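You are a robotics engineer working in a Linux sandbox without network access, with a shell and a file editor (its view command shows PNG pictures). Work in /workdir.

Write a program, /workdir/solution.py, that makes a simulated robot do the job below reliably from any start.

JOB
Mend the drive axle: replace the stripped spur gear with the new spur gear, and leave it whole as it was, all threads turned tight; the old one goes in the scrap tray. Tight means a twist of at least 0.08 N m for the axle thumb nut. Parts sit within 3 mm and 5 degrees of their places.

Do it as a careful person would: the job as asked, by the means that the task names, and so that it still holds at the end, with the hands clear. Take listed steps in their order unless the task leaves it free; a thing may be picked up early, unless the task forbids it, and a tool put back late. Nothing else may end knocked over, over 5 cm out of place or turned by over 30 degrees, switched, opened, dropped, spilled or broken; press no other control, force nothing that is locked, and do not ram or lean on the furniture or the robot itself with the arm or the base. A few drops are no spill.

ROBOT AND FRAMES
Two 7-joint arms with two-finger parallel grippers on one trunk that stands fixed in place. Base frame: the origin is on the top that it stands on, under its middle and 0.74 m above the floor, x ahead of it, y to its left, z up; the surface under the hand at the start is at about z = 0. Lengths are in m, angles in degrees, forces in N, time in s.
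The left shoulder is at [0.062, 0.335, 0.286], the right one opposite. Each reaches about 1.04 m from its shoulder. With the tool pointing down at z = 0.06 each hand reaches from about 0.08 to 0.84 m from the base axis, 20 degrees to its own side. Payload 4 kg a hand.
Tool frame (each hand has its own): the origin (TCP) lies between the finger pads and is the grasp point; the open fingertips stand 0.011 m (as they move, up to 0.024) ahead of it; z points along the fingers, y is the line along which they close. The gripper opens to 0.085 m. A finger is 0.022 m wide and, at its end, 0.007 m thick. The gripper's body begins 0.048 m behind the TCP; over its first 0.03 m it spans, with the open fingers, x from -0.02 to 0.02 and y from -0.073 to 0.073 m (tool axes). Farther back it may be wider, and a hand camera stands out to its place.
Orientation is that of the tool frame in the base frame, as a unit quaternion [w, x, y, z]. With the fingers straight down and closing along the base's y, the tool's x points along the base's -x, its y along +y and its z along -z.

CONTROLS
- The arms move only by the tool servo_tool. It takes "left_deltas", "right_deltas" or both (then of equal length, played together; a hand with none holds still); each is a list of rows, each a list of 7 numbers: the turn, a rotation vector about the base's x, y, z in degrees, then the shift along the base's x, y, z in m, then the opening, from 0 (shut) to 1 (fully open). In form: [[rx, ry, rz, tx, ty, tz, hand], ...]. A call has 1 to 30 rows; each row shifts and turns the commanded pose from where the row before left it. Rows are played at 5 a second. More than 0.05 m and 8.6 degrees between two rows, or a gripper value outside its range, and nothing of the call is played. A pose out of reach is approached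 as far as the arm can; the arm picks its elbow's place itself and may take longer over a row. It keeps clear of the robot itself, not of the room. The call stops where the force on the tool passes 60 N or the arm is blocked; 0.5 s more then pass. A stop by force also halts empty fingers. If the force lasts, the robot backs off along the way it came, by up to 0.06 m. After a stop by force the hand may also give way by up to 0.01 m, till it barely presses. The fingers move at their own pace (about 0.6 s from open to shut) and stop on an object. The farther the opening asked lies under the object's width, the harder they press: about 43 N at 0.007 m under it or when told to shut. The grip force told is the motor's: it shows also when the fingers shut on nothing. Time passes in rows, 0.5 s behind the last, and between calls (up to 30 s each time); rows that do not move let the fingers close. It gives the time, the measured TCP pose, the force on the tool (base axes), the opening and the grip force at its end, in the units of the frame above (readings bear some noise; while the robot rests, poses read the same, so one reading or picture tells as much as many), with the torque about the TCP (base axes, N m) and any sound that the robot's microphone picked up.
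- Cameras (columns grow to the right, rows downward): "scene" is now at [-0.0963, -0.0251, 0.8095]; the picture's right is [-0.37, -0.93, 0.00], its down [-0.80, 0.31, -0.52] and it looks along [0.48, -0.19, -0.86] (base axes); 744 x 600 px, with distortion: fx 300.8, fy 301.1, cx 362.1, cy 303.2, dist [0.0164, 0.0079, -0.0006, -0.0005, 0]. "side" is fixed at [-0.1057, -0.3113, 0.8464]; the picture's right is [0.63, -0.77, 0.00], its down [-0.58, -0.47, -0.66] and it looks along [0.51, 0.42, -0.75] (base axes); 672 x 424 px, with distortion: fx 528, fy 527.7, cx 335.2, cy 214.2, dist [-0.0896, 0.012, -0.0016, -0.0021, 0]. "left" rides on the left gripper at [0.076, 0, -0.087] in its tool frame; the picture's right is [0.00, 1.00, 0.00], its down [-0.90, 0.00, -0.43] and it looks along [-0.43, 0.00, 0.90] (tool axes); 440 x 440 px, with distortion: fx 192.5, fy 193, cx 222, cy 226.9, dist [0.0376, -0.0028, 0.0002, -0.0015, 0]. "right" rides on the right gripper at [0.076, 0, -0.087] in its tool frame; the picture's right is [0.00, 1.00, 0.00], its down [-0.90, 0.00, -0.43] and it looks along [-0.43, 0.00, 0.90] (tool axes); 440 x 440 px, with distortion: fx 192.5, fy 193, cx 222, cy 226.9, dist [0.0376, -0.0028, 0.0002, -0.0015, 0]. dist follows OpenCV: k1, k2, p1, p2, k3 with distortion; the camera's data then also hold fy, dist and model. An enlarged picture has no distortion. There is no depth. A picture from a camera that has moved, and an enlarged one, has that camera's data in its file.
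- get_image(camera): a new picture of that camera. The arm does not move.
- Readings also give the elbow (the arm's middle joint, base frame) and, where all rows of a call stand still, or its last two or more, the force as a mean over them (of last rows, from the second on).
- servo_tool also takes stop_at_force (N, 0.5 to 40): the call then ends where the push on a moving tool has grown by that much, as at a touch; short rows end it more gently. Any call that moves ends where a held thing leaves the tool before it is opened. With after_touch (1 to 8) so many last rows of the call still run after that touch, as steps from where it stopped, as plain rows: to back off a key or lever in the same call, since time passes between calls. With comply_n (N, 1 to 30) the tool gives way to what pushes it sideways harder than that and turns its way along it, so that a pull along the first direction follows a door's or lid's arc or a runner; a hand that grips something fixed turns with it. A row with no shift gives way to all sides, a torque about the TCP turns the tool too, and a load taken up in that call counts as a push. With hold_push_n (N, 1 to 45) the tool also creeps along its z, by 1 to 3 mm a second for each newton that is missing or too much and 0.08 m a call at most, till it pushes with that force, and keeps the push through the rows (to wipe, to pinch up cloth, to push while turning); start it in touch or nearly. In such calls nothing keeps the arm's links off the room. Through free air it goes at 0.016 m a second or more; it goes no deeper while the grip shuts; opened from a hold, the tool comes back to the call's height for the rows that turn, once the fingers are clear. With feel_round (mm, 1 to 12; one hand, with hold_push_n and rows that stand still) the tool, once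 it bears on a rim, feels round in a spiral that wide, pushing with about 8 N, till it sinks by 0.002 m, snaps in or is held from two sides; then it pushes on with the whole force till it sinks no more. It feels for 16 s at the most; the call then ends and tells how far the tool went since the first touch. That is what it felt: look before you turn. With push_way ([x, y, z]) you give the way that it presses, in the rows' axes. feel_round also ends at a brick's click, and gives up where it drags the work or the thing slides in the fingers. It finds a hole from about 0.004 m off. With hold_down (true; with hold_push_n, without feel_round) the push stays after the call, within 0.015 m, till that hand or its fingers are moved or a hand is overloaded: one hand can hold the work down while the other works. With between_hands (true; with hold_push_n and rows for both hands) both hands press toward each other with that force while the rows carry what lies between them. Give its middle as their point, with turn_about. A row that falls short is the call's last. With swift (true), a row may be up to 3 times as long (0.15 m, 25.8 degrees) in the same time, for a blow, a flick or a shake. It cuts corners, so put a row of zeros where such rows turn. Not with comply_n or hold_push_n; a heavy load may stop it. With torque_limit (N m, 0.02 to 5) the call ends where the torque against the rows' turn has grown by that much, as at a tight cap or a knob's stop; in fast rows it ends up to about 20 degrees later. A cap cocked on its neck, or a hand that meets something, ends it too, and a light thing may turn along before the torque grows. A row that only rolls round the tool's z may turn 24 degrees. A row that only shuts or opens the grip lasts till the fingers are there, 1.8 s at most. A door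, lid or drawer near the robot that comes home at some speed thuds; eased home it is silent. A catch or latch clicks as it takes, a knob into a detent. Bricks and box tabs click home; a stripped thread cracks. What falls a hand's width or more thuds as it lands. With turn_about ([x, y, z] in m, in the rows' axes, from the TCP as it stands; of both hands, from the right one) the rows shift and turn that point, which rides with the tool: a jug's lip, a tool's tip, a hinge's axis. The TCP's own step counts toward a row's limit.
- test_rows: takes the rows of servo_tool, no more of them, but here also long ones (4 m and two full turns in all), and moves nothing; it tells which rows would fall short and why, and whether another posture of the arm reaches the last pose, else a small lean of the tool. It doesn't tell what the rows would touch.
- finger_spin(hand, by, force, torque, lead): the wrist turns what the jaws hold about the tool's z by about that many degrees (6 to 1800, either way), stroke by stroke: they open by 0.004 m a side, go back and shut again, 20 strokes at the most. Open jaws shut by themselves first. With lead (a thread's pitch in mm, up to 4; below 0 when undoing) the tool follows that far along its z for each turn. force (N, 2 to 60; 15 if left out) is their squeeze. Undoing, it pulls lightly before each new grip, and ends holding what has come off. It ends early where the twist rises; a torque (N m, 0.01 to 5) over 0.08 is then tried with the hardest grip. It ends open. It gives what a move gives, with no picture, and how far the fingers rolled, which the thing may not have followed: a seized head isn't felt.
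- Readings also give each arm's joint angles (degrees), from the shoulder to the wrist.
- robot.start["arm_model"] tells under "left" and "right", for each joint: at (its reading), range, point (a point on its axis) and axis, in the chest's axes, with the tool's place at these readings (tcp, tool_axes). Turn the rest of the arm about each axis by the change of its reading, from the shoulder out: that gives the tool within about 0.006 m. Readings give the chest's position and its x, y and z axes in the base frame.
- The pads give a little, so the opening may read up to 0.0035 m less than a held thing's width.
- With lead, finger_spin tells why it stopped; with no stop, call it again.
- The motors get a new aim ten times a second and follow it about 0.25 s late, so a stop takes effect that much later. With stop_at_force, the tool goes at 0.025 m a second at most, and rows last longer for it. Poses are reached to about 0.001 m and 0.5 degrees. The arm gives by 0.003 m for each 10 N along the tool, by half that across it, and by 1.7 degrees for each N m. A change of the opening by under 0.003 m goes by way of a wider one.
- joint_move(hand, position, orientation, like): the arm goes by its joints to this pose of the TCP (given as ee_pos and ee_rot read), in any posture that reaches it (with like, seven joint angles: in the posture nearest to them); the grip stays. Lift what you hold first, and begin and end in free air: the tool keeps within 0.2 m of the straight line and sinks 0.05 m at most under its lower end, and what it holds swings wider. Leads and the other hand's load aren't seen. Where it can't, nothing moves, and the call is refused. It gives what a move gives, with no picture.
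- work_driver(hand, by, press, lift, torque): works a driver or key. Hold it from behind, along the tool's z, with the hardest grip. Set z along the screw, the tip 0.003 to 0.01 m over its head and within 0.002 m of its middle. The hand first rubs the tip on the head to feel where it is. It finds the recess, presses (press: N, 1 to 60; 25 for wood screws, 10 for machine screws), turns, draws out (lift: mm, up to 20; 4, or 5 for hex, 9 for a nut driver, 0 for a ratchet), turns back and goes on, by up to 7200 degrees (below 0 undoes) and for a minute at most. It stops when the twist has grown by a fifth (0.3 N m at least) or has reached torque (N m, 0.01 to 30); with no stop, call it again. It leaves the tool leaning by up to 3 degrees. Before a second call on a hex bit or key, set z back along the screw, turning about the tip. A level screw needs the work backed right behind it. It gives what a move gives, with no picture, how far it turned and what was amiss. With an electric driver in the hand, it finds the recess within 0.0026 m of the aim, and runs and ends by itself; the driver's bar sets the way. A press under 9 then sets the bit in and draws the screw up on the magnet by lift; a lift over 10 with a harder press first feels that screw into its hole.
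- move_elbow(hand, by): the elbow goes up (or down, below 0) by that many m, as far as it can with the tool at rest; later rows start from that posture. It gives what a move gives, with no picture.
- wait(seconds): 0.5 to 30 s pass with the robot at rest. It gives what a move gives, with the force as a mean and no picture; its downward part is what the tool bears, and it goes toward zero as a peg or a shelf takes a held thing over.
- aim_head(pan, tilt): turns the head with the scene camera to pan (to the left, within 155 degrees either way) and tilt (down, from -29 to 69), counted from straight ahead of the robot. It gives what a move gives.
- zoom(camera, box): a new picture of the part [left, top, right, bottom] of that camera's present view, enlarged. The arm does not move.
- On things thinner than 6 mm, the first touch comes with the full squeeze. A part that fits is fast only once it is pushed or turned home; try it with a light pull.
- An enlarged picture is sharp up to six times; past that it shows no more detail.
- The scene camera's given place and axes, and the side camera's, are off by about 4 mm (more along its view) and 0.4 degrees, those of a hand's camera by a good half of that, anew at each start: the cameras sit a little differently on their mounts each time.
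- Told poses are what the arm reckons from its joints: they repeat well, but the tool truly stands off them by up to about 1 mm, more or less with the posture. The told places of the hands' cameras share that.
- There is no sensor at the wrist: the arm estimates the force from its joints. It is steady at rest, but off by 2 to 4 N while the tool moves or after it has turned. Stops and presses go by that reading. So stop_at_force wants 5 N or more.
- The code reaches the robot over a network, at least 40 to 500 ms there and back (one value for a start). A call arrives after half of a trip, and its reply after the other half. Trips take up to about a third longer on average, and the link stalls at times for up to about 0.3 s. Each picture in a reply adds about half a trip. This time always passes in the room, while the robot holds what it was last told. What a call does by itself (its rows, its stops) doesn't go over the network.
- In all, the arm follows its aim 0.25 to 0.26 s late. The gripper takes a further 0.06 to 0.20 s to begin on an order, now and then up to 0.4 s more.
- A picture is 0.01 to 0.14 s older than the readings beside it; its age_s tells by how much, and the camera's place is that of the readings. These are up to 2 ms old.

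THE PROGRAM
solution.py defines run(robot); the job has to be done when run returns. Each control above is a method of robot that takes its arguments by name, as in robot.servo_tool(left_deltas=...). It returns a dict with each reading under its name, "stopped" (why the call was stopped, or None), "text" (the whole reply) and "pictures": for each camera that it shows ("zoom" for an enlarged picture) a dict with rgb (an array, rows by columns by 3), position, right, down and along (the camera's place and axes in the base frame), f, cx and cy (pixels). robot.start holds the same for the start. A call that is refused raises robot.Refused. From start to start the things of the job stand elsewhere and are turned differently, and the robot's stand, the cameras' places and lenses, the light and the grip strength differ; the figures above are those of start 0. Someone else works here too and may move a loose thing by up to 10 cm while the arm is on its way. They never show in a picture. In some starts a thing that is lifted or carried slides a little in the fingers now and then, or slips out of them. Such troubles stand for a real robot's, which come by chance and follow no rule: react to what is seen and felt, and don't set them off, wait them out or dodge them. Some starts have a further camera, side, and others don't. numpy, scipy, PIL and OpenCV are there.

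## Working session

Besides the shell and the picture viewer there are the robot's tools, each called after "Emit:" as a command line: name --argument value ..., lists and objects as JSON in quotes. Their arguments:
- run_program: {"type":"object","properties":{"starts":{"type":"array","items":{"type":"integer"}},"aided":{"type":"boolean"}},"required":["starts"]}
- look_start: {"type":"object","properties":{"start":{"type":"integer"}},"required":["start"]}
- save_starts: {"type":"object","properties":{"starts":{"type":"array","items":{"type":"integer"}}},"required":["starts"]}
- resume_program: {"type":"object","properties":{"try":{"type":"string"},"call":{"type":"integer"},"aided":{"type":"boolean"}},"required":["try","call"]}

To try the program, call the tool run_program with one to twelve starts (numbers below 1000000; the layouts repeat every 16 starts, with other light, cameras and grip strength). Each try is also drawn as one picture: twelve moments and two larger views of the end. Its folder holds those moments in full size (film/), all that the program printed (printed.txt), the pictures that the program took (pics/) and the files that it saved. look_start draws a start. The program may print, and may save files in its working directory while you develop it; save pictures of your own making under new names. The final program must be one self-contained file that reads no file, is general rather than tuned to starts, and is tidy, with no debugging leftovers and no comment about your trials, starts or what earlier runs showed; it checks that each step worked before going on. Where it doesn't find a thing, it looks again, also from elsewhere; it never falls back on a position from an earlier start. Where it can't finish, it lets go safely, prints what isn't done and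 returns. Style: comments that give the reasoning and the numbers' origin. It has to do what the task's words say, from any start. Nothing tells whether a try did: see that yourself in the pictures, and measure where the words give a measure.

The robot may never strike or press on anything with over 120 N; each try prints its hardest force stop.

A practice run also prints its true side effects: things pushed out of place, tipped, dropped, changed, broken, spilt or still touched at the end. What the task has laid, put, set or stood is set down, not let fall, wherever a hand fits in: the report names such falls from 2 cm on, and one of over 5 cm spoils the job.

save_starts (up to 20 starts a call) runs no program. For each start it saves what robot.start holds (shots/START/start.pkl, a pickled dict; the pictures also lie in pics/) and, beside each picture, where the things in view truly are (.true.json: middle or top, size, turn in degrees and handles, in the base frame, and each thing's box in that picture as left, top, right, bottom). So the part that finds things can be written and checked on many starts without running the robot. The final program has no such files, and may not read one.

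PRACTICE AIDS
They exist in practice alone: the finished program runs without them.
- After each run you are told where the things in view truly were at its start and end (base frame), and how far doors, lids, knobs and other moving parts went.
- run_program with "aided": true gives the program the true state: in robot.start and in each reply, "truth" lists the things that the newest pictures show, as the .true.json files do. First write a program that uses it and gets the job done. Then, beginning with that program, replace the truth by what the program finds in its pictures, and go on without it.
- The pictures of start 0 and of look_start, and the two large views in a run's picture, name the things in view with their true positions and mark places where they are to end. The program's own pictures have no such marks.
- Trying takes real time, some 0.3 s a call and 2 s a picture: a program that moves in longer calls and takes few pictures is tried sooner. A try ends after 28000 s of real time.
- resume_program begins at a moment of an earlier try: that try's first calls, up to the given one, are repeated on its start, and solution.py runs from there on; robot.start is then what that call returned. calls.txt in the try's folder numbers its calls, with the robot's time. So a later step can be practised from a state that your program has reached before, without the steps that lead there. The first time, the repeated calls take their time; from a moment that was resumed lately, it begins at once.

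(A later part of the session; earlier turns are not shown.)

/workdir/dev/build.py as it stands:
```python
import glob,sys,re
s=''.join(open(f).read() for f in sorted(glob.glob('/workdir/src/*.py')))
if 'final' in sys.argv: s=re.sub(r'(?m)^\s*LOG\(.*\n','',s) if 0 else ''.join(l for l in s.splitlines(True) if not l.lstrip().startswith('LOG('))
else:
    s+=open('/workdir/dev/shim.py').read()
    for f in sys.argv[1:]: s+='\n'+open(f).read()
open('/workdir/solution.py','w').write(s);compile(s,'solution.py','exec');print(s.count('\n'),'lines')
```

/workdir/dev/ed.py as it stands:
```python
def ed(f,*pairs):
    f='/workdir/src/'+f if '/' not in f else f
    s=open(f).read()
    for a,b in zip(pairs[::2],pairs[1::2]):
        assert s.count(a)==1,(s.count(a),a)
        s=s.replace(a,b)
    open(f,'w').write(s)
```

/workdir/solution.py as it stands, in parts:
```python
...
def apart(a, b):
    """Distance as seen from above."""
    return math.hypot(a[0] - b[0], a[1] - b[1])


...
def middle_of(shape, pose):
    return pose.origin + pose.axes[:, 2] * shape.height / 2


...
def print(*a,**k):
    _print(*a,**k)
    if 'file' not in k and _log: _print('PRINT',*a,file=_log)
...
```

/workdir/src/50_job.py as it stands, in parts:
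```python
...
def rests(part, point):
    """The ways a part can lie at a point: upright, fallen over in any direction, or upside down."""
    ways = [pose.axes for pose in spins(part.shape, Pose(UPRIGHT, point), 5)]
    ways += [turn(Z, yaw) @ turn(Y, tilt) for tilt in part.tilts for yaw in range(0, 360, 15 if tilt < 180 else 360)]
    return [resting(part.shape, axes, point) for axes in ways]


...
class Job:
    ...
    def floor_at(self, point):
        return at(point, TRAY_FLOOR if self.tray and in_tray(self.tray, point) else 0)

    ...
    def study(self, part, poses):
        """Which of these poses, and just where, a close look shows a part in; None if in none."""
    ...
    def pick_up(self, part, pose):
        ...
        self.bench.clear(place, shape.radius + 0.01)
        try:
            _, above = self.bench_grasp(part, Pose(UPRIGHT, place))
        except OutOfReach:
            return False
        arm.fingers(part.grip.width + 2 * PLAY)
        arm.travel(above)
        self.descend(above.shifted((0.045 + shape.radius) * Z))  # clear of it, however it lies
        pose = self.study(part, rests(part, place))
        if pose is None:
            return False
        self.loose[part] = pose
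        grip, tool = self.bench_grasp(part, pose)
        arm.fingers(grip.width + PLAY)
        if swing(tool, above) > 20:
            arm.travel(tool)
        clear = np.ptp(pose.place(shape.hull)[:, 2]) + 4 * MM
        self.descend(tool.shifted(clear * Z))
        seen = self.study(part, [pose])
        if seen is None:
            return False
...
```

```bash
cd /workdir; for s in 2 4; do echo == $s; grep "^SHIFTED\|^sighted\|^pick\|^PRINT\|^scrapped" runs/020_start$s/log.txt | cut -c1-170; done
```

```text
== 2
sighted new gear [283. -51.  -0.] 1
SHIFTED tray
scrapped 0.81 [-1.2   1.79  4.  ]
SHIFTED new gear [ 0.28 -0.05 -0.  ] [ 0.35 -0.05 -0.  ]
pick new gear [(0.08, 90, 45), (0.07, 90, -135), (0.21, 90, -151), (0.11, 21, 29), (0.11, 22, -3), (0.09, 23, -16), (0.07, 0, 139)]
sighted new gear [283. -51.  -0.] 1
pick new gear [(0.86, 0, 112), (0.31, 21, -178), (0.35, 17, -54), (0.32, 22, -61), (0.26, 90, 12), (0.21, 90, 30), (0.34, 90, 179)]
pick new gear [(0.83, 0, 106)]
SHIFTED drive hub [ 0.34  0.01 -0.  ] [ 0.32  0.01 -0.  ]
pick drive hub [(0.4, 118, 166), (0.37, 119, 153), (0.35, 117, 179), (0.88, 0, -147), (0.32, 180, -103)]
pick drive hub [(0.84, 0, -143)]
SHIFTED foam wheel [ 0.22  0.03 -0.  ] [ 0.23  0.   -0.  ]
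pick foam wheel [(0.43, 90, -165), (0.37, 90, 15), (0.38, 90, 45), (0.28, 180, 73), (0.32, 0, 6)]
sighted foam wheel [222.  24.   0.] 1
pick foam wheel [(0.97, 0, -160), (0.74, 180, -19), (0.32, 90, -168), (0.22, 90, 15), (0.25, 90, 44)]
pick foam wheel [(0.98, 0, 173)]
SHIFTED thrust cone [ 0.18 -0.05 -0.  ] [ 0.26 -0.   -0.  ]
pick thrust cone [(0.14, 90, 15), (0.12, 90, 1), (0.14, 90, -165), (0.11, 118, -76), (0.14, 117, -60), (0.11, 118, -90), (0.09, 180, 12), (0.09, 0, -18)]
sighted thrust cone [182. -48.  -0.] 1
pick thrust cone [(0.83, 0, -94), (0.63, 180, 93), (0.53, 90, -166), (0.48, 90, 27), (0.32, 90, 5), (0.5, 117, -62), (0.52, 116, -71), (0.45, 116, -83)]
pick thrust cone [(0.87, 0, -89)]
SHIFTED thumb nut [ 0.16 -0.14  0.  ] [ 0.18 -0.14  0.  ]
pick thumb nut [(0.27, 90, -163), (0.37, 90, 103), (0.3, 90, -178), (0.79, 0, -166), (0.46, 180, 28)]
pick thumb nut [(0.8, 0, 124)]
scrapped 0.81 [-1.23  1.69  4.  ]
PRINT The axle is mended and the stripped gear lies in the scrap tray.
== 4
sighted new gear [ 459. -146.   -0.] 1
SHIFTED tray
scrapped 0.82 [-2.36  3.51  4.  ]
SHIFTED new gear [ 0.46 -0.15 -0.  ] [ 0.46 -0.22 -0.  ]
pick new gear [(0.2, 90, -148), (0.21, 90, 29), (0.21, 90, 45), (0.16, 24, 52), (0.2, 23, 104), (0.15, 20, 75), (0.19, 0, 147)]
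sighted new gear [ 458. -147.   -0.] 1
pick new gear [(0.88, 0, -72), (0.32, 22, -97), (0.38, 20, 100), (0.38, 20, 98), (0.18, 90, -179), (0.22, 90, 61), (0.19, 90, 1)]
pick new gear [(0.89, 0, -95)]
SHIFTED drive hub [ 0.22 -0.08  0.  ] [ 0.24 -0.08  0.  ]
pick drive hub [(0.26, 119, 17), (0.38, 123, 79), (0.27, 115, 48), (0.34, 180, -147), (0.1, 0, 51)]
sighted drive hub [211. -84.   0.] 0
pick drive hub [(0.82, 0, -84), (0.25, 180, -80), (0.51, 125, 106), (0.52, 124, 122), (0.46, 123, 90)]
pick drive hub [(0.87, 0, -97)]
SHIFTED foam wheel [ 0.28 -0.02  0.  ] [ 0.31 -0.04  0.  ]
pick foam wheel [(0.39, 90, 75), (0.37, 90, -105), (0.42, 90, -133), (0.24, 180, 158), (0.22, 0, 104)]
sighted foam wheel [279. -24.   0.] 1
pick foam wheel [(0.98, 0, -175), (0.74, 180, -37), (0.26, 90, -151), (0.26, 90, 62), (0.24, 90, 32)]
pick foam wheel [(0.98, 0, -174)]
SHIFTED thrust cone [ 0.28 -0.2  -0.  ] [ 0.36 -0.25 -0.  ]
pick thrust cone [(0.26, 90, -135), (0.31, 90, -150), (0.32, 90, -119), (0.28, 118, -104), (0.3, 117, -87), (0.28, 117, -75), (0.25, 180, -99), (0.22, 0, 17)]
sighted thrust cone [ 280. -198.    0.] 0
pick thrust cone [(0.96, 0, -61), (0.44, 90, 2), (0.44, 90, 14), (0.4, 90, -11), (0.64, 180, 117), (0.41, 116, -88), (0.43, 114, -107), (0.51, 116, -72)]
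pick thrust cone [(0.9, 0, -71)]
SHIFTED thumb nut [ 0.26 -0.14  0.  ] [ 0.28 -0.14  0.  ]
pick thumb nut [(0.34, 90, 89), (0.27, 90, -89), (0.28, 90, -75), (0.26, 0, -30), (0.26, 180, -71)]
sighted thumb nut [ 257. -141.   -0.] 1
pick thumb nut [(0.81, 0, 14), (0.4, 90, -164), (0.42, 90, 33), (0.45, 90, -178), (0.45, 180, -143)]
pick thumb nut [(0.82, 0, 22)]
scrapped 0.83 [-2.68  3.41  4.  ]
PRINT The axle is mended and the stripped gear lies in the scrap tray.
```

```bash
cd /workdir; python - <<'E'
import sys; sys.path.insert(0,'dev')
from ed import ed
ed('50_job.py','''        pose = self.study(part, rests(part, place))
        if pose is None:
''','''        pose = self.study(part, rests(part, place))
        if pose and apart(middle_of(shape, pose), place) > 0.008:  # at the search's border a wrong pose may win
            pose = self.study(part, rests(part, self.floor_at(middle_of(shape, pose))))
        if pose is None:
''')
E
python dev/build.py final; awk 'length>120{print FNR": "length}' solution.py; python - <<'E'
import ast,re,collections
src=open('/workdir/solution.py').read();t=ast.parse(src)
words=collections.Counter(re.findall(r'[A-Za-z_]\w*',re.sub(r'#.*|"""[\s\S]*?"""','',src)))
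names={n.name for n in ast.walk(t) if isinstance(n,(ast.FunctionDef,ast.ClassDef))}|{n.id for n in ast.walk(t) if isinstance(n,ast.Name) and isinstance(n.ctx,ast.Store)}|{n.attr for n in ast.walk(t) if isinstance(n,ast.Attribute) and isinstance(n.ctx,ast.Store)}|{a.arg for n in ast.walk(t) if isinstance(n,ast.arguments) for a in n.args}
print('once:',[n for n in names if words[n]<2])
for f in ast.walk(t):
    if isinstance(f,ast.FunctionDef):
        st={n.id for n in ast.walk(f) if isinstance(n,ast.Name) and isinstance(n.ctx,ast.Store)}|{a.arg for a in f.args.args}
        ld={n.id for n in ast.walk(f) if isinstance(n,ast.Name) and isinstance(n.ctx,ast.Load)}
        if st-ld-{'_','self'}: print(f.name,st-ld)
import builtins
alln=names|{a.asname or a.name for n in ast.walk(t) if isinstance(n,(ast.Import,ast.ImportFrom)) for a in n.names}|set(dir(builtins))
print('undefined:',{n.id for n in ast.walk(t) if isinstance(n,ast.Name)}-alln)
E
grep -n "^class Job" solution.py; sed -n '/^class Job/,/# Putting/p' solution.py
```

```text
1503 lines
once: ['run']
undefined: {'options', 'in_front', 'levels', 'trouble', 'parts', 'fault'}
889:class Job:
class Job:
    """What is known of the bench and the parts, and the steps of the work."""

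    def __init__(self, robot):
        self.robot = robot
        self.arms = [Arm(robot, "left"), Arm(robot, "right")]
        self.arm = None  # the one that does the work
        self.head, self.head_error = robot.start["pictures"]["scene"], ZERO
        self.axle = self.tray = self.bench = self.lost_at = None
        self.centre = self.first_view = None  # where the head's wide pictures aim, and the first of them
        self.loose = {}  # where each part that is off the axle was last seen
        self.spins = {}  # how the holes of the gear and of the wheel stood on the axle
        self.held = self.hold = None  # the part in the hand, and its pose in the tool's axes
        self.square = False  # whether it sits well enough to go onto the shaft
        self.chosen, self.shunned = None, []  # the latest planned pose of the tool, and those that failed

    # Looking about

    def overview(self, point, radius):
        local = camera_pose(self.head).inverse().place(point)
        view = View(enlarge(self.robot, "scene", self.head, local, radius))
        view.eye = view.eye + self.head_error
        return view

    def survey(self, *solids):
        """Map the bench anew from the head's picture, with these solids on it besides axle and tray."""
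        view = self.overview(self.centre, WIDE)
        self.tray = spot_tray(view) or self.tray
        centre = self.axle.origin
        top = 2 * MM + (HUB.seat if WHEEL in (self.held, *self.loose) else WHEEL.seat + WHEEL_SHAPE.height)
        # The clamp's plate and its body, the wide parts on the axle, and the slim ones.
        solids = [*solids, drum(centre, 0.064, 0, 0.004), drum(centre, 0.036, 0, 0.032),
                  drum(centre, 0.027, 0, top), drum(centre, 0.009, 0, TIP)]
        self.bench = Bench(view, solids + ([tray_corners(self.tray)] if self.tray else []), self.arms, self.bench)
        return view

    def view_from_above(self, point):
        """A wide picture with the hand's camera right over a point, or else from over the axle."""
        arm = self.arm
        ways = (attitude(arm.outward(point) + twist) for twist in (0, 60, -60, 110, -110))
        poses = (Pose(axes, at(point - axes @ arm.camera.origin, 0.22)) for axes in ways)
        arm.travel(next(filter(self.accessible, poses), self.over_axle(0.26)))
        return arm.look(at(point, 0), 0.24)

    def accessible(self, tool, opening=WIDEST):
        if self.arm.parked:  # ways are tested from the posture that the arm is in
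            self.arm.travel(self.over_axle())
        return not self.bench.bars(self.arm.aim.origin, tool, opening) and self.arm.reaches(tool)

    def find_axle(self):
        for pan in (0, -40, 40):
            self.robot.aim_head(pan=pan, tilt=62)
            self.head = self.robot.get_image(camera="scene")["pictures"]["scene"]
            fits = scan(AXLE_SHAPE, self.overview(turn(Z, pan) @ X * 0.3, WIDE))
            if fits and fits[0].match > MATCH_ANYWHERE - 0.05:  # the black foam's edges are faint
                return fits[0].pose
        raise Trouble("the axle is not to be seen")

    def prepare(self):
        """Find the axle, choose the arm, and gauge that hand's camera on the axle."""
        for arm in self.arms:
            arm.park()
        self.axle = self.find_axle()
        self.centre = self.axle.origin
        self.first_view = self.survey()
        # With the fingers down, an arm works well from 0.32 to 0.62 m off its shoulder.
        self.arm = min(self.arms, key=lambda arm: max(abs(apart(arm.shoulder, self.centre) - 0.47), 0.15))
        self.arm.travel(self.over_axle(0.22))
        self.calibrate()
        # The close look tells how far off the head's camera is.
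        self.head_error = self.head_error + self.axle.origin - self.centre
        self.first_view.eye = self.first_view.told.origin + self.head_error

    def over_axle(self, z=TRAVEL, twist=0.0):
        return Pose(attitude(self.arm.outward(self.axle.origin) + twist), at(self.axle.origin, z))

    def circle_axle(self, mark):
        """Pictures of the axle from five sides, each with where it has a mark on the axle in its own axes."""
        arm = self.arm
        arm.fingers(WIDEST)
        for z, twist, back in ((0.22, 0, 0), (TRAVEL, 0, 0.06), (0.16, 70, 0), (0.16, -70, 0), (0.16, 0, 0)):
            pose = self.over_axle(z, twist)
            arm.move(pose.shifted(-back * pose.axes[:, 0]))
            arm.rest()
            view = arm.look(self.axle.origin + mark, 0.045)
            fit = locate(AXLE_SHAPE, view, self.axle, 0.025, level=False)
            if fit.match < 0.4:  # no better than chance
                raise Trouble("the hand's camera does not show the axle")
            self.axle = fit.pose.at_height(0)
            yield view, view.told.inverse().place(fit.pose.origin + mark)

    def calibrate(self):
        """The axle stands still while the hand turns over it: that gives it and the camera's mount."""
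        arm, mark = self.arm, 0.11 * Z
        arm.mount = np.zeros(6)
        views, seen = zip(*self.circle_axle(mark))
        spread = np.array([2, 2, 3, 0.3, 0.3, 0.3])  # by so many mm and degrees a hand's camera may be off

        def misses(x):
            found = [view.correct(x[:6]).eye + view.axes @ point for view, point in zip(views, seen)]
            return np.r_[0.2 * x[:6] / spread, ((found - self.axle.origin - mark) / MM - at(x[6:], 0)).ravel()]

        # First the marks are brought together, then the edges of all the pictures at once.
        first = np.r_[least_squares(misses, np.zeros(8)).x, 0]

        def place(x):
            for view in views:
                view.correct((first + x)[:6])
            return Pose(self.axle.axes @ turn(Z, x[8]), self.axle.origin + at((first + x)[6:8], 0) * MM)

        fit, x = refine(AXLE_SHAPE, views, place, [*spread, 3, 3, 5])
        if fit.match < 0.3:  # the arm's own error, up to 1 mm, keeps them from agreeing fully
            raise Trouble("the pictures of the axle do not agree")
        arm.mount = (first + x)[:6]
        last = locate(AXLE_SHAPE, views[-1], fit.pose, 2 * MM).pose
        self.axle = Pose(UPRIGHT, at(last.origin, 0))

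    def on_axle(self, part):
        """The pose of a part on the shaft, at whatever height; None if it is not there."""
        arm = self.arm
        arm.travel(self.over_axle())
        arm.fingers(WIDEST)
        arm.rest()
        shape = stacked([(part.shape, part.seat)], [(SHAFT_SHAPE, 0)])
        view = arm.look(at(self.axle.origin, (part.seat + TIP + part.shape.height) / 2), part.shape.radius + 0.02)
        poses = [pose for lift in np.arange(0, TIP - part.seat, 2 * MM)
                 for pose in spins(shape, self.axle.at_height(lift), 5)]
        pose = max(poses, key=lambda pose: view.sweep(shape, pose, 4)[0])
        fit = refine(shape, [view], lambda x: Pose(turn(Z, x[3]) @ pose.axes, pose.origin + x[:3] * MM),
                     [0.3, 0.3, 3, 5])[0]
        top = self.height_of(view, fit.pose.origin + (part.seat + part.shape.height) * Z)
        return Pose(fit.pose.axes, at(self.axle.origin, top - part.shape.height)) if fit.match > MATCH_NEARBY else None

    def height_of(self, view, point):
        """The height at which the line of sight to a point passes the axle; it is surer than the depth."""
        ray, gap = point - view.eye, self.axle.origin - view.eye
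        return view.eye[2] + ray[2] * (ray[:2] @ gap[:2]) / (ray[:2] @ ray[:2])

    def views_about(self, point, first=None):
        """Wide pictures, one after the other: the head's, then the hand's from over several places."""
        if first is None:
            self.arm.park()
        yield first or self.survey()
        yield self.view_from_above(point)
        for bearing in (0, 90, 270, 180):
            way = turn(Z, heading(self.axle.origin) + bearing) @ X
            yield self.view_from_above(self.axle.origin + way * (0.15 if bearing % 180 else 0.04))

    def floor_at(self, point):
        return at(point, TRAY_FLOOR if self.tray and in_tray(self.tray, point) else 0)

    def sightings(self, part, first=None):
        """The places on the bench where wide pictures seem to show a part, as they turn up.

        A standing part is known by its edges.  One that has fallen over is just a patch of its
        size and colour; the head's picture tells which patches are new since the start.
        """
        last = at(self.loose.get(part, self.lost_at or self.axle).origin, 0)
        shape = from_afar(part)
        taken = [middle_of(other.shape, pose) for other, pose in self.loose.items() if other is not part]
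        for view in self.views_about(last, first):
            def possible(pose):
                free = all(apart(pose.origin, point) > 0.012 for point in taken)
                return (free and apart(pose.origin, self.axle.origin) > 0.025
                        and self.bench.unknown[cells(pose.origin)] < 0.1 and has_colour(part, view, pose))

            def likely(pose):  # far from the axle, a small thing rather belongs to another job
                return possible(pose) and (shape.radius > 0.01 or apart(pose.origin, self.axle.origin) < 0.28)

            standing = [pose for pose, match in scan(shape, view, likely) if match > MATCH_ANYWHERE]
            fallen = (filter(possible, patches(shape, view, view.marks(self.first_view))) if view.tool is None
                      else filter(likely, patches(shape, view, view.marks())))
            for pose in standing[:2] + sorted(fallen, key=lambda pose: apart(pose.origin, last))[:4]:
                if possible(pose):
                    taken.append(pose.origin)
                    yield pose
        raise Trouble(f"the {part.name} is not to be seen")

    def find_tray(self, first):
        for view in self.views_about(self.tray.origin if self.tray else self.axle.origin, first):
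            tray = spot_tray(view)
            if tray:
                self.tray = tray
                return
        raise Trouble("the scrap tray is not to be seen")

    def take_stock(self):
        """Nothing is taken apart before the new gear and the tray are known to be there."""
        self.find_tray(self.first_view)
        self.loose[NEW_GEAR] = next(self.sightings(NEW_GEAR, self.first_view))

    def study(self, part, poses):
        """Which of these poses, and just where, a close look shows a part in; None if in none."""
        shape = from_afar(part)
        self.arm.rest()
        view = self.arm.look(middle_of(shape, poses[0]), shape.radius + 0.022)
        best = {}
        for pose, _ in slide_to_match(shape, view, poses, 0.015):
            best.setdefault(round(tilt_of(pose.axes)), []).append(pose)
        fits = [locate(part.shape, view, pose, 3 * MM, lean=3 if tilt % 90 else 0.01)
                for tilt, ranked in best.items() for pose in ranked[:3 if tilt % 180 else 1]]
        # The ends of a part on its side look much alike; if it was laid so, that settles a close decision.
        laid = at(self.loose[part].axes[:, 2], 0) if part in self.loose else ZERO
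        fit = max(fits, key=lambda fit: fit.match + 0.04 * laid @ fit.pose.axes[:, 2])
        return fit.pose if fit.match > MATCH_NEARBY else None

    # Gripping

    def choose(self, plans, opening):
        """The first pose of the cheapest plan (cost, tool poses) that has room and is within reach.

        A cost of 1 is worth 1 mm of crowding; the map errs on the safe side by about 8 mm.
        """
        arm, known = self.arm, {}

        def cost(tool):
            crowding = self.bench.crowding(tool, opening) / MM
            failed = sum(apart(tool.origin, other.origin) < 0.02 and swing(tool, other) < 25 for other in self.shunned)
            return crowding + 4 * max(crowding - 8, 0) + (arm.twist(tool) / 60) ** 2 + 6 * failed

        def possible(tool):
            if id(tool) not in known:
                known[id(tool)] = self.accessible(tool, opening)
            return known[id(tool)]

        distinct = {id(tool): tool for _, tools in plans for tool in tools}
        costs = {key: cost(tool) for key, tool in distinct.items()}
        for _, tools in sorted(plans, key=lambda plan: plan[0] + sum(costs[id(tool)] for tool in plan[1])):
            if all(map(possible, tools)):
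                self.chosen = tools[0]
                return tools[0]
        raise OutOfReach("the place is out of reach")

    def descend(self, tool):
        """Down through free air; a hand that leans or has little room goes by feel."""
        if tilt_of(tool.axes) > 150 and not self.bench.crowding(tool, self.arm.opening):
            self.arm.move(tool, 0.025)
        elif self.arm.move(tool, 5 * MM, 12):
            raise Trouble("something is in the hand's way")

    def reach_down(self, tool, clear):
        """Down to a pose: briskly till clear above it, then feeling the way."""
        arm = self.arm
        self.descend(tool.shifted(clear * Z))
        arm.settle()
        if arm.lower(tool.origin[2]) and arm.aim.origin[2] > tool.origin[2] + 4 * MM:
            raise Trouble("something is in the fingers' way")

    def grip(self, part, pose, grip):
        """Shut the fingers on a part; the opening tells whether they have it."""
        self.arm.fingers(grip.width - 0.01)  # 7 mm under its width gives the full squeeze
        if abs(self.arm.opening - grip.width) > 3 * MM:
            raise Trouble(f"the fingers missed the {part.name}")
        self.held, self.hold = part, self.arm.tool.inverse().then(pose)
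        self.square = tilt_of(self.hold.axes) > 172
        self.loose.pop(part, None)

    def carried(self):
        return self.arm.tool.then(self.hold)

    def check_hold(self):
        """See how the part now sits in the fingers; it may have slid."""
        arm, shape = self.arm, self.held.shape
        if not arm.gripping:
            raise Trouble(f"the {self.held.name} slipped out")
        view = arm.look(middle_of(shape, self.carried()), shape.radius + 0.014)
        expected = view.tool.then(self.hold)
        fit, leaning = (locate(shape, view, expected, 8 * MM, False, lean) for lean in (0.01, 4))
        # A single picture tells a lean to about 2 degrees only; less than that is left alone.
        if tilt_of(expected.axes.T @ leaning.pose.axes) > 2.5 and leaning.match > fit.match:
            fit = leaning
        seen = fit.match > MATCH_IN_HAND
        if seen:
            self.hold = view.tool.inverse().then(fit.pose)
        self.square = seen and tilt_of(self.hold.axes) > 168  # over the axle the hand can lean by 12 degrees

    def release(self):
        """The fingers open a little first: a part that has yet to settle is guided between them."""
        width = self.arm.opening
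        for play in (4 * MM, PLAY):
            self.arm.fingers(width + play)
        self.held = None
        self.arm.rise()

    def pull_off(self, part, pose):
        """Draw a part up and off the shaft."""
        arm = self.arm
        self.spins.setdefault(part.shape, heading(pose.axes[:, 0]))
        if part is NUT:
            self.unscrew(pose)
        else:
            tool = (self.gear_grasp(part, pose) if part.shape is GEAR_SHAPE
                    else grasp(part.grip, pose, arm.outward(pose.origin)))
            arm.fingers(part.grip.width + PLAY)
            arm.travel(tool)
            self.reach_down(tool, part.shape.height + 4 * MM)
            arm.settle()
            self.grip(part, pose, part.grip)
        if arm.move(arm.aim.shifted(max(TIP + 8 * MM - self.carried().origin[2], MM) * Z), 5 * MM, 25):
            raise Trouble(f"the {part.name} sticks on the axle")

    def gear_grasp(self, part, pose):
        """Upright, the palm would meet the shaft before the fingers were round the gear.

        Leaning by 24 degrees, it passes 0.01 m beside it.  The same lean must do in the tray.
        """
        self.survey()
        self.bench.clear(pose.origin, 0.05)
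        self.bench.clear(self.tray.origin, 0.05)
        plans = []
        for lean in (24, -24):
            here = [grasp(part.grip, pose, self.arm.outward(pose.origin) + twist, lean) for twist in TWISTS]
            there = self.tray_plans(part, here[0].inverse().then(pose))
            plans += [(cost + (lean < 0), [first, second]) for first in here for cost, [second] in there]
        return self.choose(plans, part.grip.width + PLAY)

    def bench_grasp(self, part, pose):
        """The grip and the tool's pose for a loose part: one that lets it be stood up, if need be."""
        tilt = tilt_of(pose.axes)
        grip = FLANGE if part is HUB and tilt > 45 else part.grip
        floor = self.floor_at(pose.origin)[2] + (grip.waist - grip.depth if tilt < 5 else MM)
        yaws = [self.arm.outward(pose.origin) + twist for twist in TWISTS]
        if 5 < tilt < 175:  # the fingers must close across its axis
            yaws = [heading(pose.axes[:, 2]), heading(-pose.axes[:, 2])]
        plans = []
        for yaw in yaws:
            for lean in LEANS:
                tool = grasp(grip, pose, yaw, lean, floor)
                needed = lean_of(pose.axes[:, 2] @ tool.axes)
                short = abs(needed - feasible(needed))
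                cost = short / 3 if short <= RIGHTS_ITSELF else 25 + max(short - 90, 0)
                cost += 15 * (abs(needed) > 5)  # it would have to be set down and gripped anew
                plans.append((cost + (abs(lean) + abs(needed)) / 6 + (lean / 40) ** 2, [tool]))
        return grip, self.choose(plans, grip.width + PLAY)

    def pick_up(self, part, pose):
        """Take a part from the bench, looking again at each stage in case it has been moved."""
        arm, shape = self.arm, part.shape
        place = self.floor_at(middle_of(shape, pose))
        self.survey(pose.place(shape.hull))
        self.bench.clear(place, shape.radius + 0.01)
        try:
            _, above = self.bench_grasp(part, Pose(UPRIGHT, place))
        except OutOfReach:
            return False
        arm.fingers(part.grip.width + 2 * PLAY)
        arm.travel(above)
        self.descend(above.shifted((0.045 + shape.radius) * Z))  # clear of it, however it lies
        pose = self.study(part, rests(part, place))
        if pose and apart(middle_of(shape, pose), place) > 0.008:  # at the search's border a wrong pose may win
            pose = self.study(part, rests(part, self.floor_at(middle_of(shape, pose))))
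        if pose is None:
            return False
        self.loose[part] = pose
        grip, tool = self.bench_grasp(part, pose)
        arm.fingers(grip.width + PLAY)
        if swing(tool, above) > 20:
            arm.travel(tool)
        clear = np.ptp(pose.place(shape.hull)[:, 2]) + 4 * MM
        self.descend(tool.shifted(clear * Z))
        seen = self.study(part, [pose])
        if seen is None:
            return False
        self.reach_down(tool.shifted(at(middle_of(shape, seen) - middle_of(shape, pose), 0)), clear)
        self.grip(part, seen, grip)
        arm.move(arm.aim.shifted(0.015 * Z), 0.01)
        return True

    def fetch(self, part):
        """Get a part into the hand from wherever it is."""
        if self.held is part or (part in self.loose and self.pick_up(part, self.loose[part])):
            return
        pose = None if part in self.loose else self.on_axle(part)
        if pose:
            return self.pull_off(part, pose)
        for pose in self.sightings(part):
            if self.pick_up(part, pose):
                return

    # Putting
```

```bash
cd /workdir; python - <<'E'
import sys; sys.path.insert(0,'dev')
from ed import ed
ed('50_job.py',"each with where it has a mark on the axle in its own axes.","each with a mark on the axle as given in the camera's axes.",
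"a hand that leans or has little room","a hand that leans far or has little room")
import random; random.seed(5); print([16*random.randrange(10,60000)+l for l in range(16)])
E
python dev/build.py final; awk 'length>120{print FNR": "length}' solution.py; sed -n '/# Putting/,$p' solution.py; cp solution.py dev/final_a.py
```

```text
[653312, 268001, 777970, 376099, 833972, 724149, 882550, 775991, 683864, 555945, 30570, 881339, 488412, 813821, 261310, 680671]
1503 lines
    # Putting

    def standing_lean(self):
        """The tool's lean at which the held part is upright."""
        return lean_of(self.hold.axes[:, 2])

    def laying(self, part, hold, point, twist, lean):
        """The tool's pose at which a part so held, or a finger beside it, comes to bear at a point."""
        axes = attitude(self.arm.outward(point) + twist, lean)
        tool = resting(part.shape, axes @ hold.axes, point).then(hold.inverse())
        corner = tool.origin[2] + fingertip(part.grip.width) * axes[2, 2] - HALF_FINGER * abs(axes[2, 0])
        return tool.shifted(max(point[2] - corner, 0) * Z)

    def set_down(self, tool):
        """Lower the held part till it bears, and only then let go."""
        arm, part = self.arm, self.held
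        self.descend(tool.shifted(0.036 * Z))  # even the wheel may have been moved there meanwhile
        if not arm.lower(tool.origin[2] - 0.012) or arm.aim.origin[2] > tool.origin[2] + 0.012:
            raise Trouble(f"the {part.name} does not come to rest")
        if not arm.gripping:
            raise Trouble(f"the {part.name} slipped out")
        self.loose[part] = self.carried()
        self.release()

    def free_spots(self, radius, count):
        """Places on bare bench, near the axle but clear of all that is tall, each with its cost."""
        self.survey()
        bench = self.bench
        # Wanted: 0.035 m round the part for the fingers, 0.09 m for the gripper's body, an easy reach.
        cost = 30 * (distances(self.axle.origin) + 30 * np.maximum(radius + 0.035 - bench.room, 0)
                     + 4 * np.maximum(0.09 - depth_in(bench.heights < 0.1), 0)
                     + 15 * np.maximum(np.abs(distances(self.arm.shoulder) - 0.48) - 0.14, 0))
        for _ in range(count):
            cell = np.unravel_index(np.argmin(cost), cost.shape)
            yield cost[cell], GRID[cell]
            cost[distances(GRID[cell]) < 0.04] = np.inf

    def set_aside(self, part):
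        """Stand a part on the bench.  One that cannot be turned that far at once is laid on its side."""
        self.fetch(part)
        self.check_hold()
        needed = self.standing_lean()
        on_side = abs(needed - feasible(needed)) > RIGHTS_ITSELF + 5
        lean = feasible(needed - on_side * math.copysign(ON_SIDE, needed))
        plans = []
        for cost, spot in self.free_spots(part.shape.radius, 4 if self.square else 14):
            for twist in TWISTS:
                tool = self.laying(part, self.hold, spot, twist, lean)
                plans.append((cost + 20 * on_side, [tool]))
                if on_side:  # it should point where the hand has room to lean over it next
                    laid = tool.then(self.hold)
                    plans += [(cost, [tool, grasp(part.grip, laid, heading(way * laid.axes[:, 2]), -40 * way, MM)])
                              for way in (1, -1)]
        tool = self.choose(plans, self.arm.opening + PLAY)
        self.arm.travel(tool)
        self.set_down(tool)

    def tray_plans(self, part, hold):
        """Flat and in the middle is best, but close to the shoulder the arm needs some leeway."""
        middle = at(self.tray.origin, TRAY_FLOOR)
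        out, flat = turn(Z, self.arm.outward(middle)) @ X * MM, lean_of(hold.axes[:, 2])
        return [(abs(off) + shift / 3, [self.laying(part, hold, middle + shift * out, twist, flat + off)])
                for twist in TWISTS for off in (0, -10, 10, -20, 20) for shift in (0, 12)]

    def scrap(self, part):
        """Lay a part in the middle of the scrap tray, unless it lies there already."""
        arm = self.arm
        if part in self.loose and self.scrapped():
            return
        self.fetch(part)
        self.check_hold()
        self.find_tray(self.survey())
        self.bench.clear(self.tray.origin, 0.05)
        tool = self.choose(self.tray_plans(part, self.hold), arm.opening + PLAY)
        arm.travel(tool)
        arm.rest()
        tray = spot_tray(arm.look(self.tray.origin, 0.18), self.carried().place(part.shape.hull))
        if tray is None:
            raise Trouble("the scrap tray is no longer there")
        tool, self.tray = tool.shifted(tray.origin - self.tray.origin), tray
        arm.travel(tool)
        self.set_down(tool)
        if not self.scrapped():
            raise Trouble(f"the {part.name} does not lie in the tray")

    def scrapped(self):
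        """Whether a look from above shows a gear flat on the tray's floor."""
        self.find_tray(self.view_from_above(self.tray.origin))
        fit = locate(FAR_GEAR_SHAPE, self.arm.look(self.tray.origin, 0.08), self.tray.at_height(TRAY_FLOOR), 0.04)
        return fit.match > MATCH_NEARBY and in_tray(self.tray, fit.pose.origin, 0.018)

    def presenting(self, foot):
        """The tool's pose that has the held part upright at a point, with its holes as they were."""
        axes = attitude(self.arm.outward(foot), self.standing_lean())
        shape = self.held.shape
        if shape.period:
            axes = turn(Z, wrap(self.spins[shape] - heading(axes @ self.hold.axes[:, 0]), shape.period)) @ axes
        return Pose(axes, foot - axes @ self.hold.origin)

    def slide_on(self, level):
        """Lower the held part over the shaft till its foot is at this level."""
        arm, part = self.arm, self.held
        start = at(self.axle.origin, TIP + 8 * MM)
        arm.travel(self.presenting(start))
        for _ in range(2):  # the second look catches a slide during the first correction
            self.check_hold()
            if not self.square:
                raise Trouble(f"the {part.name} sits askew in the fingers")
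            arm.move(self.presenting(start), 0.01)
            arm.settle()
        # The palm must stay over the shaft's tip, so a gear slides the last few millimetres alone.
        lowest = TIP - PALM + 1.5 * MM
        for _ in range(5):  # it may catch on the tip, the shaft's shoulder or the part beneath
            arm.lower(max(lowest, arm.tool.origin[2] + level - 6 * MM - self.carried().origin[2]))
            self.check_hold()
            if self.carried().origin[2] < level + 2.5 * MM or arm.tool.origin[2] < lowest + 1.5 * MM:
                return
            arm.feel()
        raise Trouble(f"the {part.name} does not go onto the axle")

    def seated(self, part, level):
        pose = self.on_axle(part)
        return pose is not None and pose.origin[2] < level + TOLERANCE

    def mount(self, part):
        """Put a part on the axle, and see that it sits at its height."""
        level = THREAD_START if part is NUT else part.seat
        if self.held or part in self.loose or not self.seated(part, level):
            for _ in range(6):
                self.fetch(part)
                if self.square:
                    break
                self.set_aside(part)
            else:
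                raise Trouble(f"the {part.name} cannot be stood up")
            self.slide_on(level)
            self.release()
            if not self.seated(part, level):
                raise Trouble(f"the {part.name} is not seated")
        if part is NUT:
            self.screw_on()

    # The thread

    def reach_nut(self, pose, twist):
        """Set the open fingers round the nut, with the wrist turned back by half a stroke."""
        if pose is None:
            raise Trouble("the nut is not on the axle")
        self.arm.fingers(NUT.grip.width + PLAY)
        self.reach_down(grasp(NUT.grip, pose, self.arm.outward(pose.origin) + twist), NUT_SHAPE.height + 3 * MM)
        self.arm.settle()

    def unscrew(self, pose):
        """Turn the nut till it comes away in the fingers, centring them anew every 2.5 turns."""
        arm = self.arm
        for _ in range(8):
            self.reach_nut(pose, -60)
            hold = arm.tool.inverse().then(pose)
            if "come off" in arm.spin(-900, lead=-PITCH, force=25):
                return self.grip(NUT, arm.tool.then(hold), NUT.grip)
            pose = self.on_axle(NUT)
        raise Trouble("the nut does not come off")

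    def screw_on(self):
        """Run the nut down.  It is tight once it sits at its height and twice resists the torque."""
        pose, resisted = self.on_axle(NUT), 0
        for _ in range(9):
            self.reach_nut(pose, 60)
            stopped = self.arm.spin(90 if resisted else 900, lead=PITCH, force=20, torque=TIGHT)
            resisted = resisted + 1 if "torque" in stopped else 0
            pose = self.on_axle(NUT)
            if resisted == 2:
                if pose is None or pose.origin[2] > NUT.seat + TOLERANCE / 2:
                    self.fetch(NUT)
                    raise Trouble("the nut jammed before it was home")
                return
        raise Trouble("the nut does not become tight")

    # The whole

    def recover(self):
        """Get clear after a trouble; a part that is still in the fingers stays there."""
        arm = self.arm
        if arm is None:
            return
        self.shunned += [self.chosen] if self.chosen else []
        arm.rest()
        if self.held and not arm.gripping:
            self.held, self.lost_at = None, arm.tool
        if self.held is None:
            arm.fingers(arm.opening + PLAY / 2)
        arm.rise()

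    def persist(self, step, *parts):
        """Do a step, with up to five further attempts; these avoid the poses that have failed."""
        self.chosen, self.shunned = None, []
        for left in range(5, -1, -1):
            try:
                if left < 5:
                    self.recover()
                return step(*parts)
            except (Trouble, self.robot.Refused) as trouble:
                if not left:
                    raise
                print(f"Trying again: {trouble}.")

    def steps(self):
        return [("find the axle", self.prepare), ("find the new gear and the scrap tray", self.take_stock),
                *((f"take off the {part.name}", self.set_aside, part) for part in (NUT, CONE, WHEEL, HUB)),
                ("lay the stripped gear in the scrap tray", self.scrap, OLD_GEAR),
                *((f"put on the {part.name}", self.mount, part) for part in (NEW_GEAR, HUB, WHEEL, CONE, NUT)),
                ("see that the stripped gear is still in the tray", self.scrap, OLD_GEAR)]

    def withdraw(self):
        """Put down what is still held, and raise the hand clear of the work."""
        if self.held:
            self.set_aside(self.held)
        if self.arm:
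            self.recover()
            self.arm.rise(0.28)


def run(robot):
    job = Job(robot)
    steps = job.steps()
    try:
        while steps:
            job.persist(*steps[0][1:])
            steps.pop(0)
        print("The axle is mended and the stripped gear lies in the scrap tray.")
    except Exception as fault:  # whatever it is, the hand must still let go safely
        print(f"Stopped: {fault}. Not done: {'; '.join(step[0] for step in steps)}.")
    try:
        job.persist(job.withdraw)
    except (Trouble, robot.Refused) as trouble:
        print(f"The hand is not clear: {trouble}.")
```

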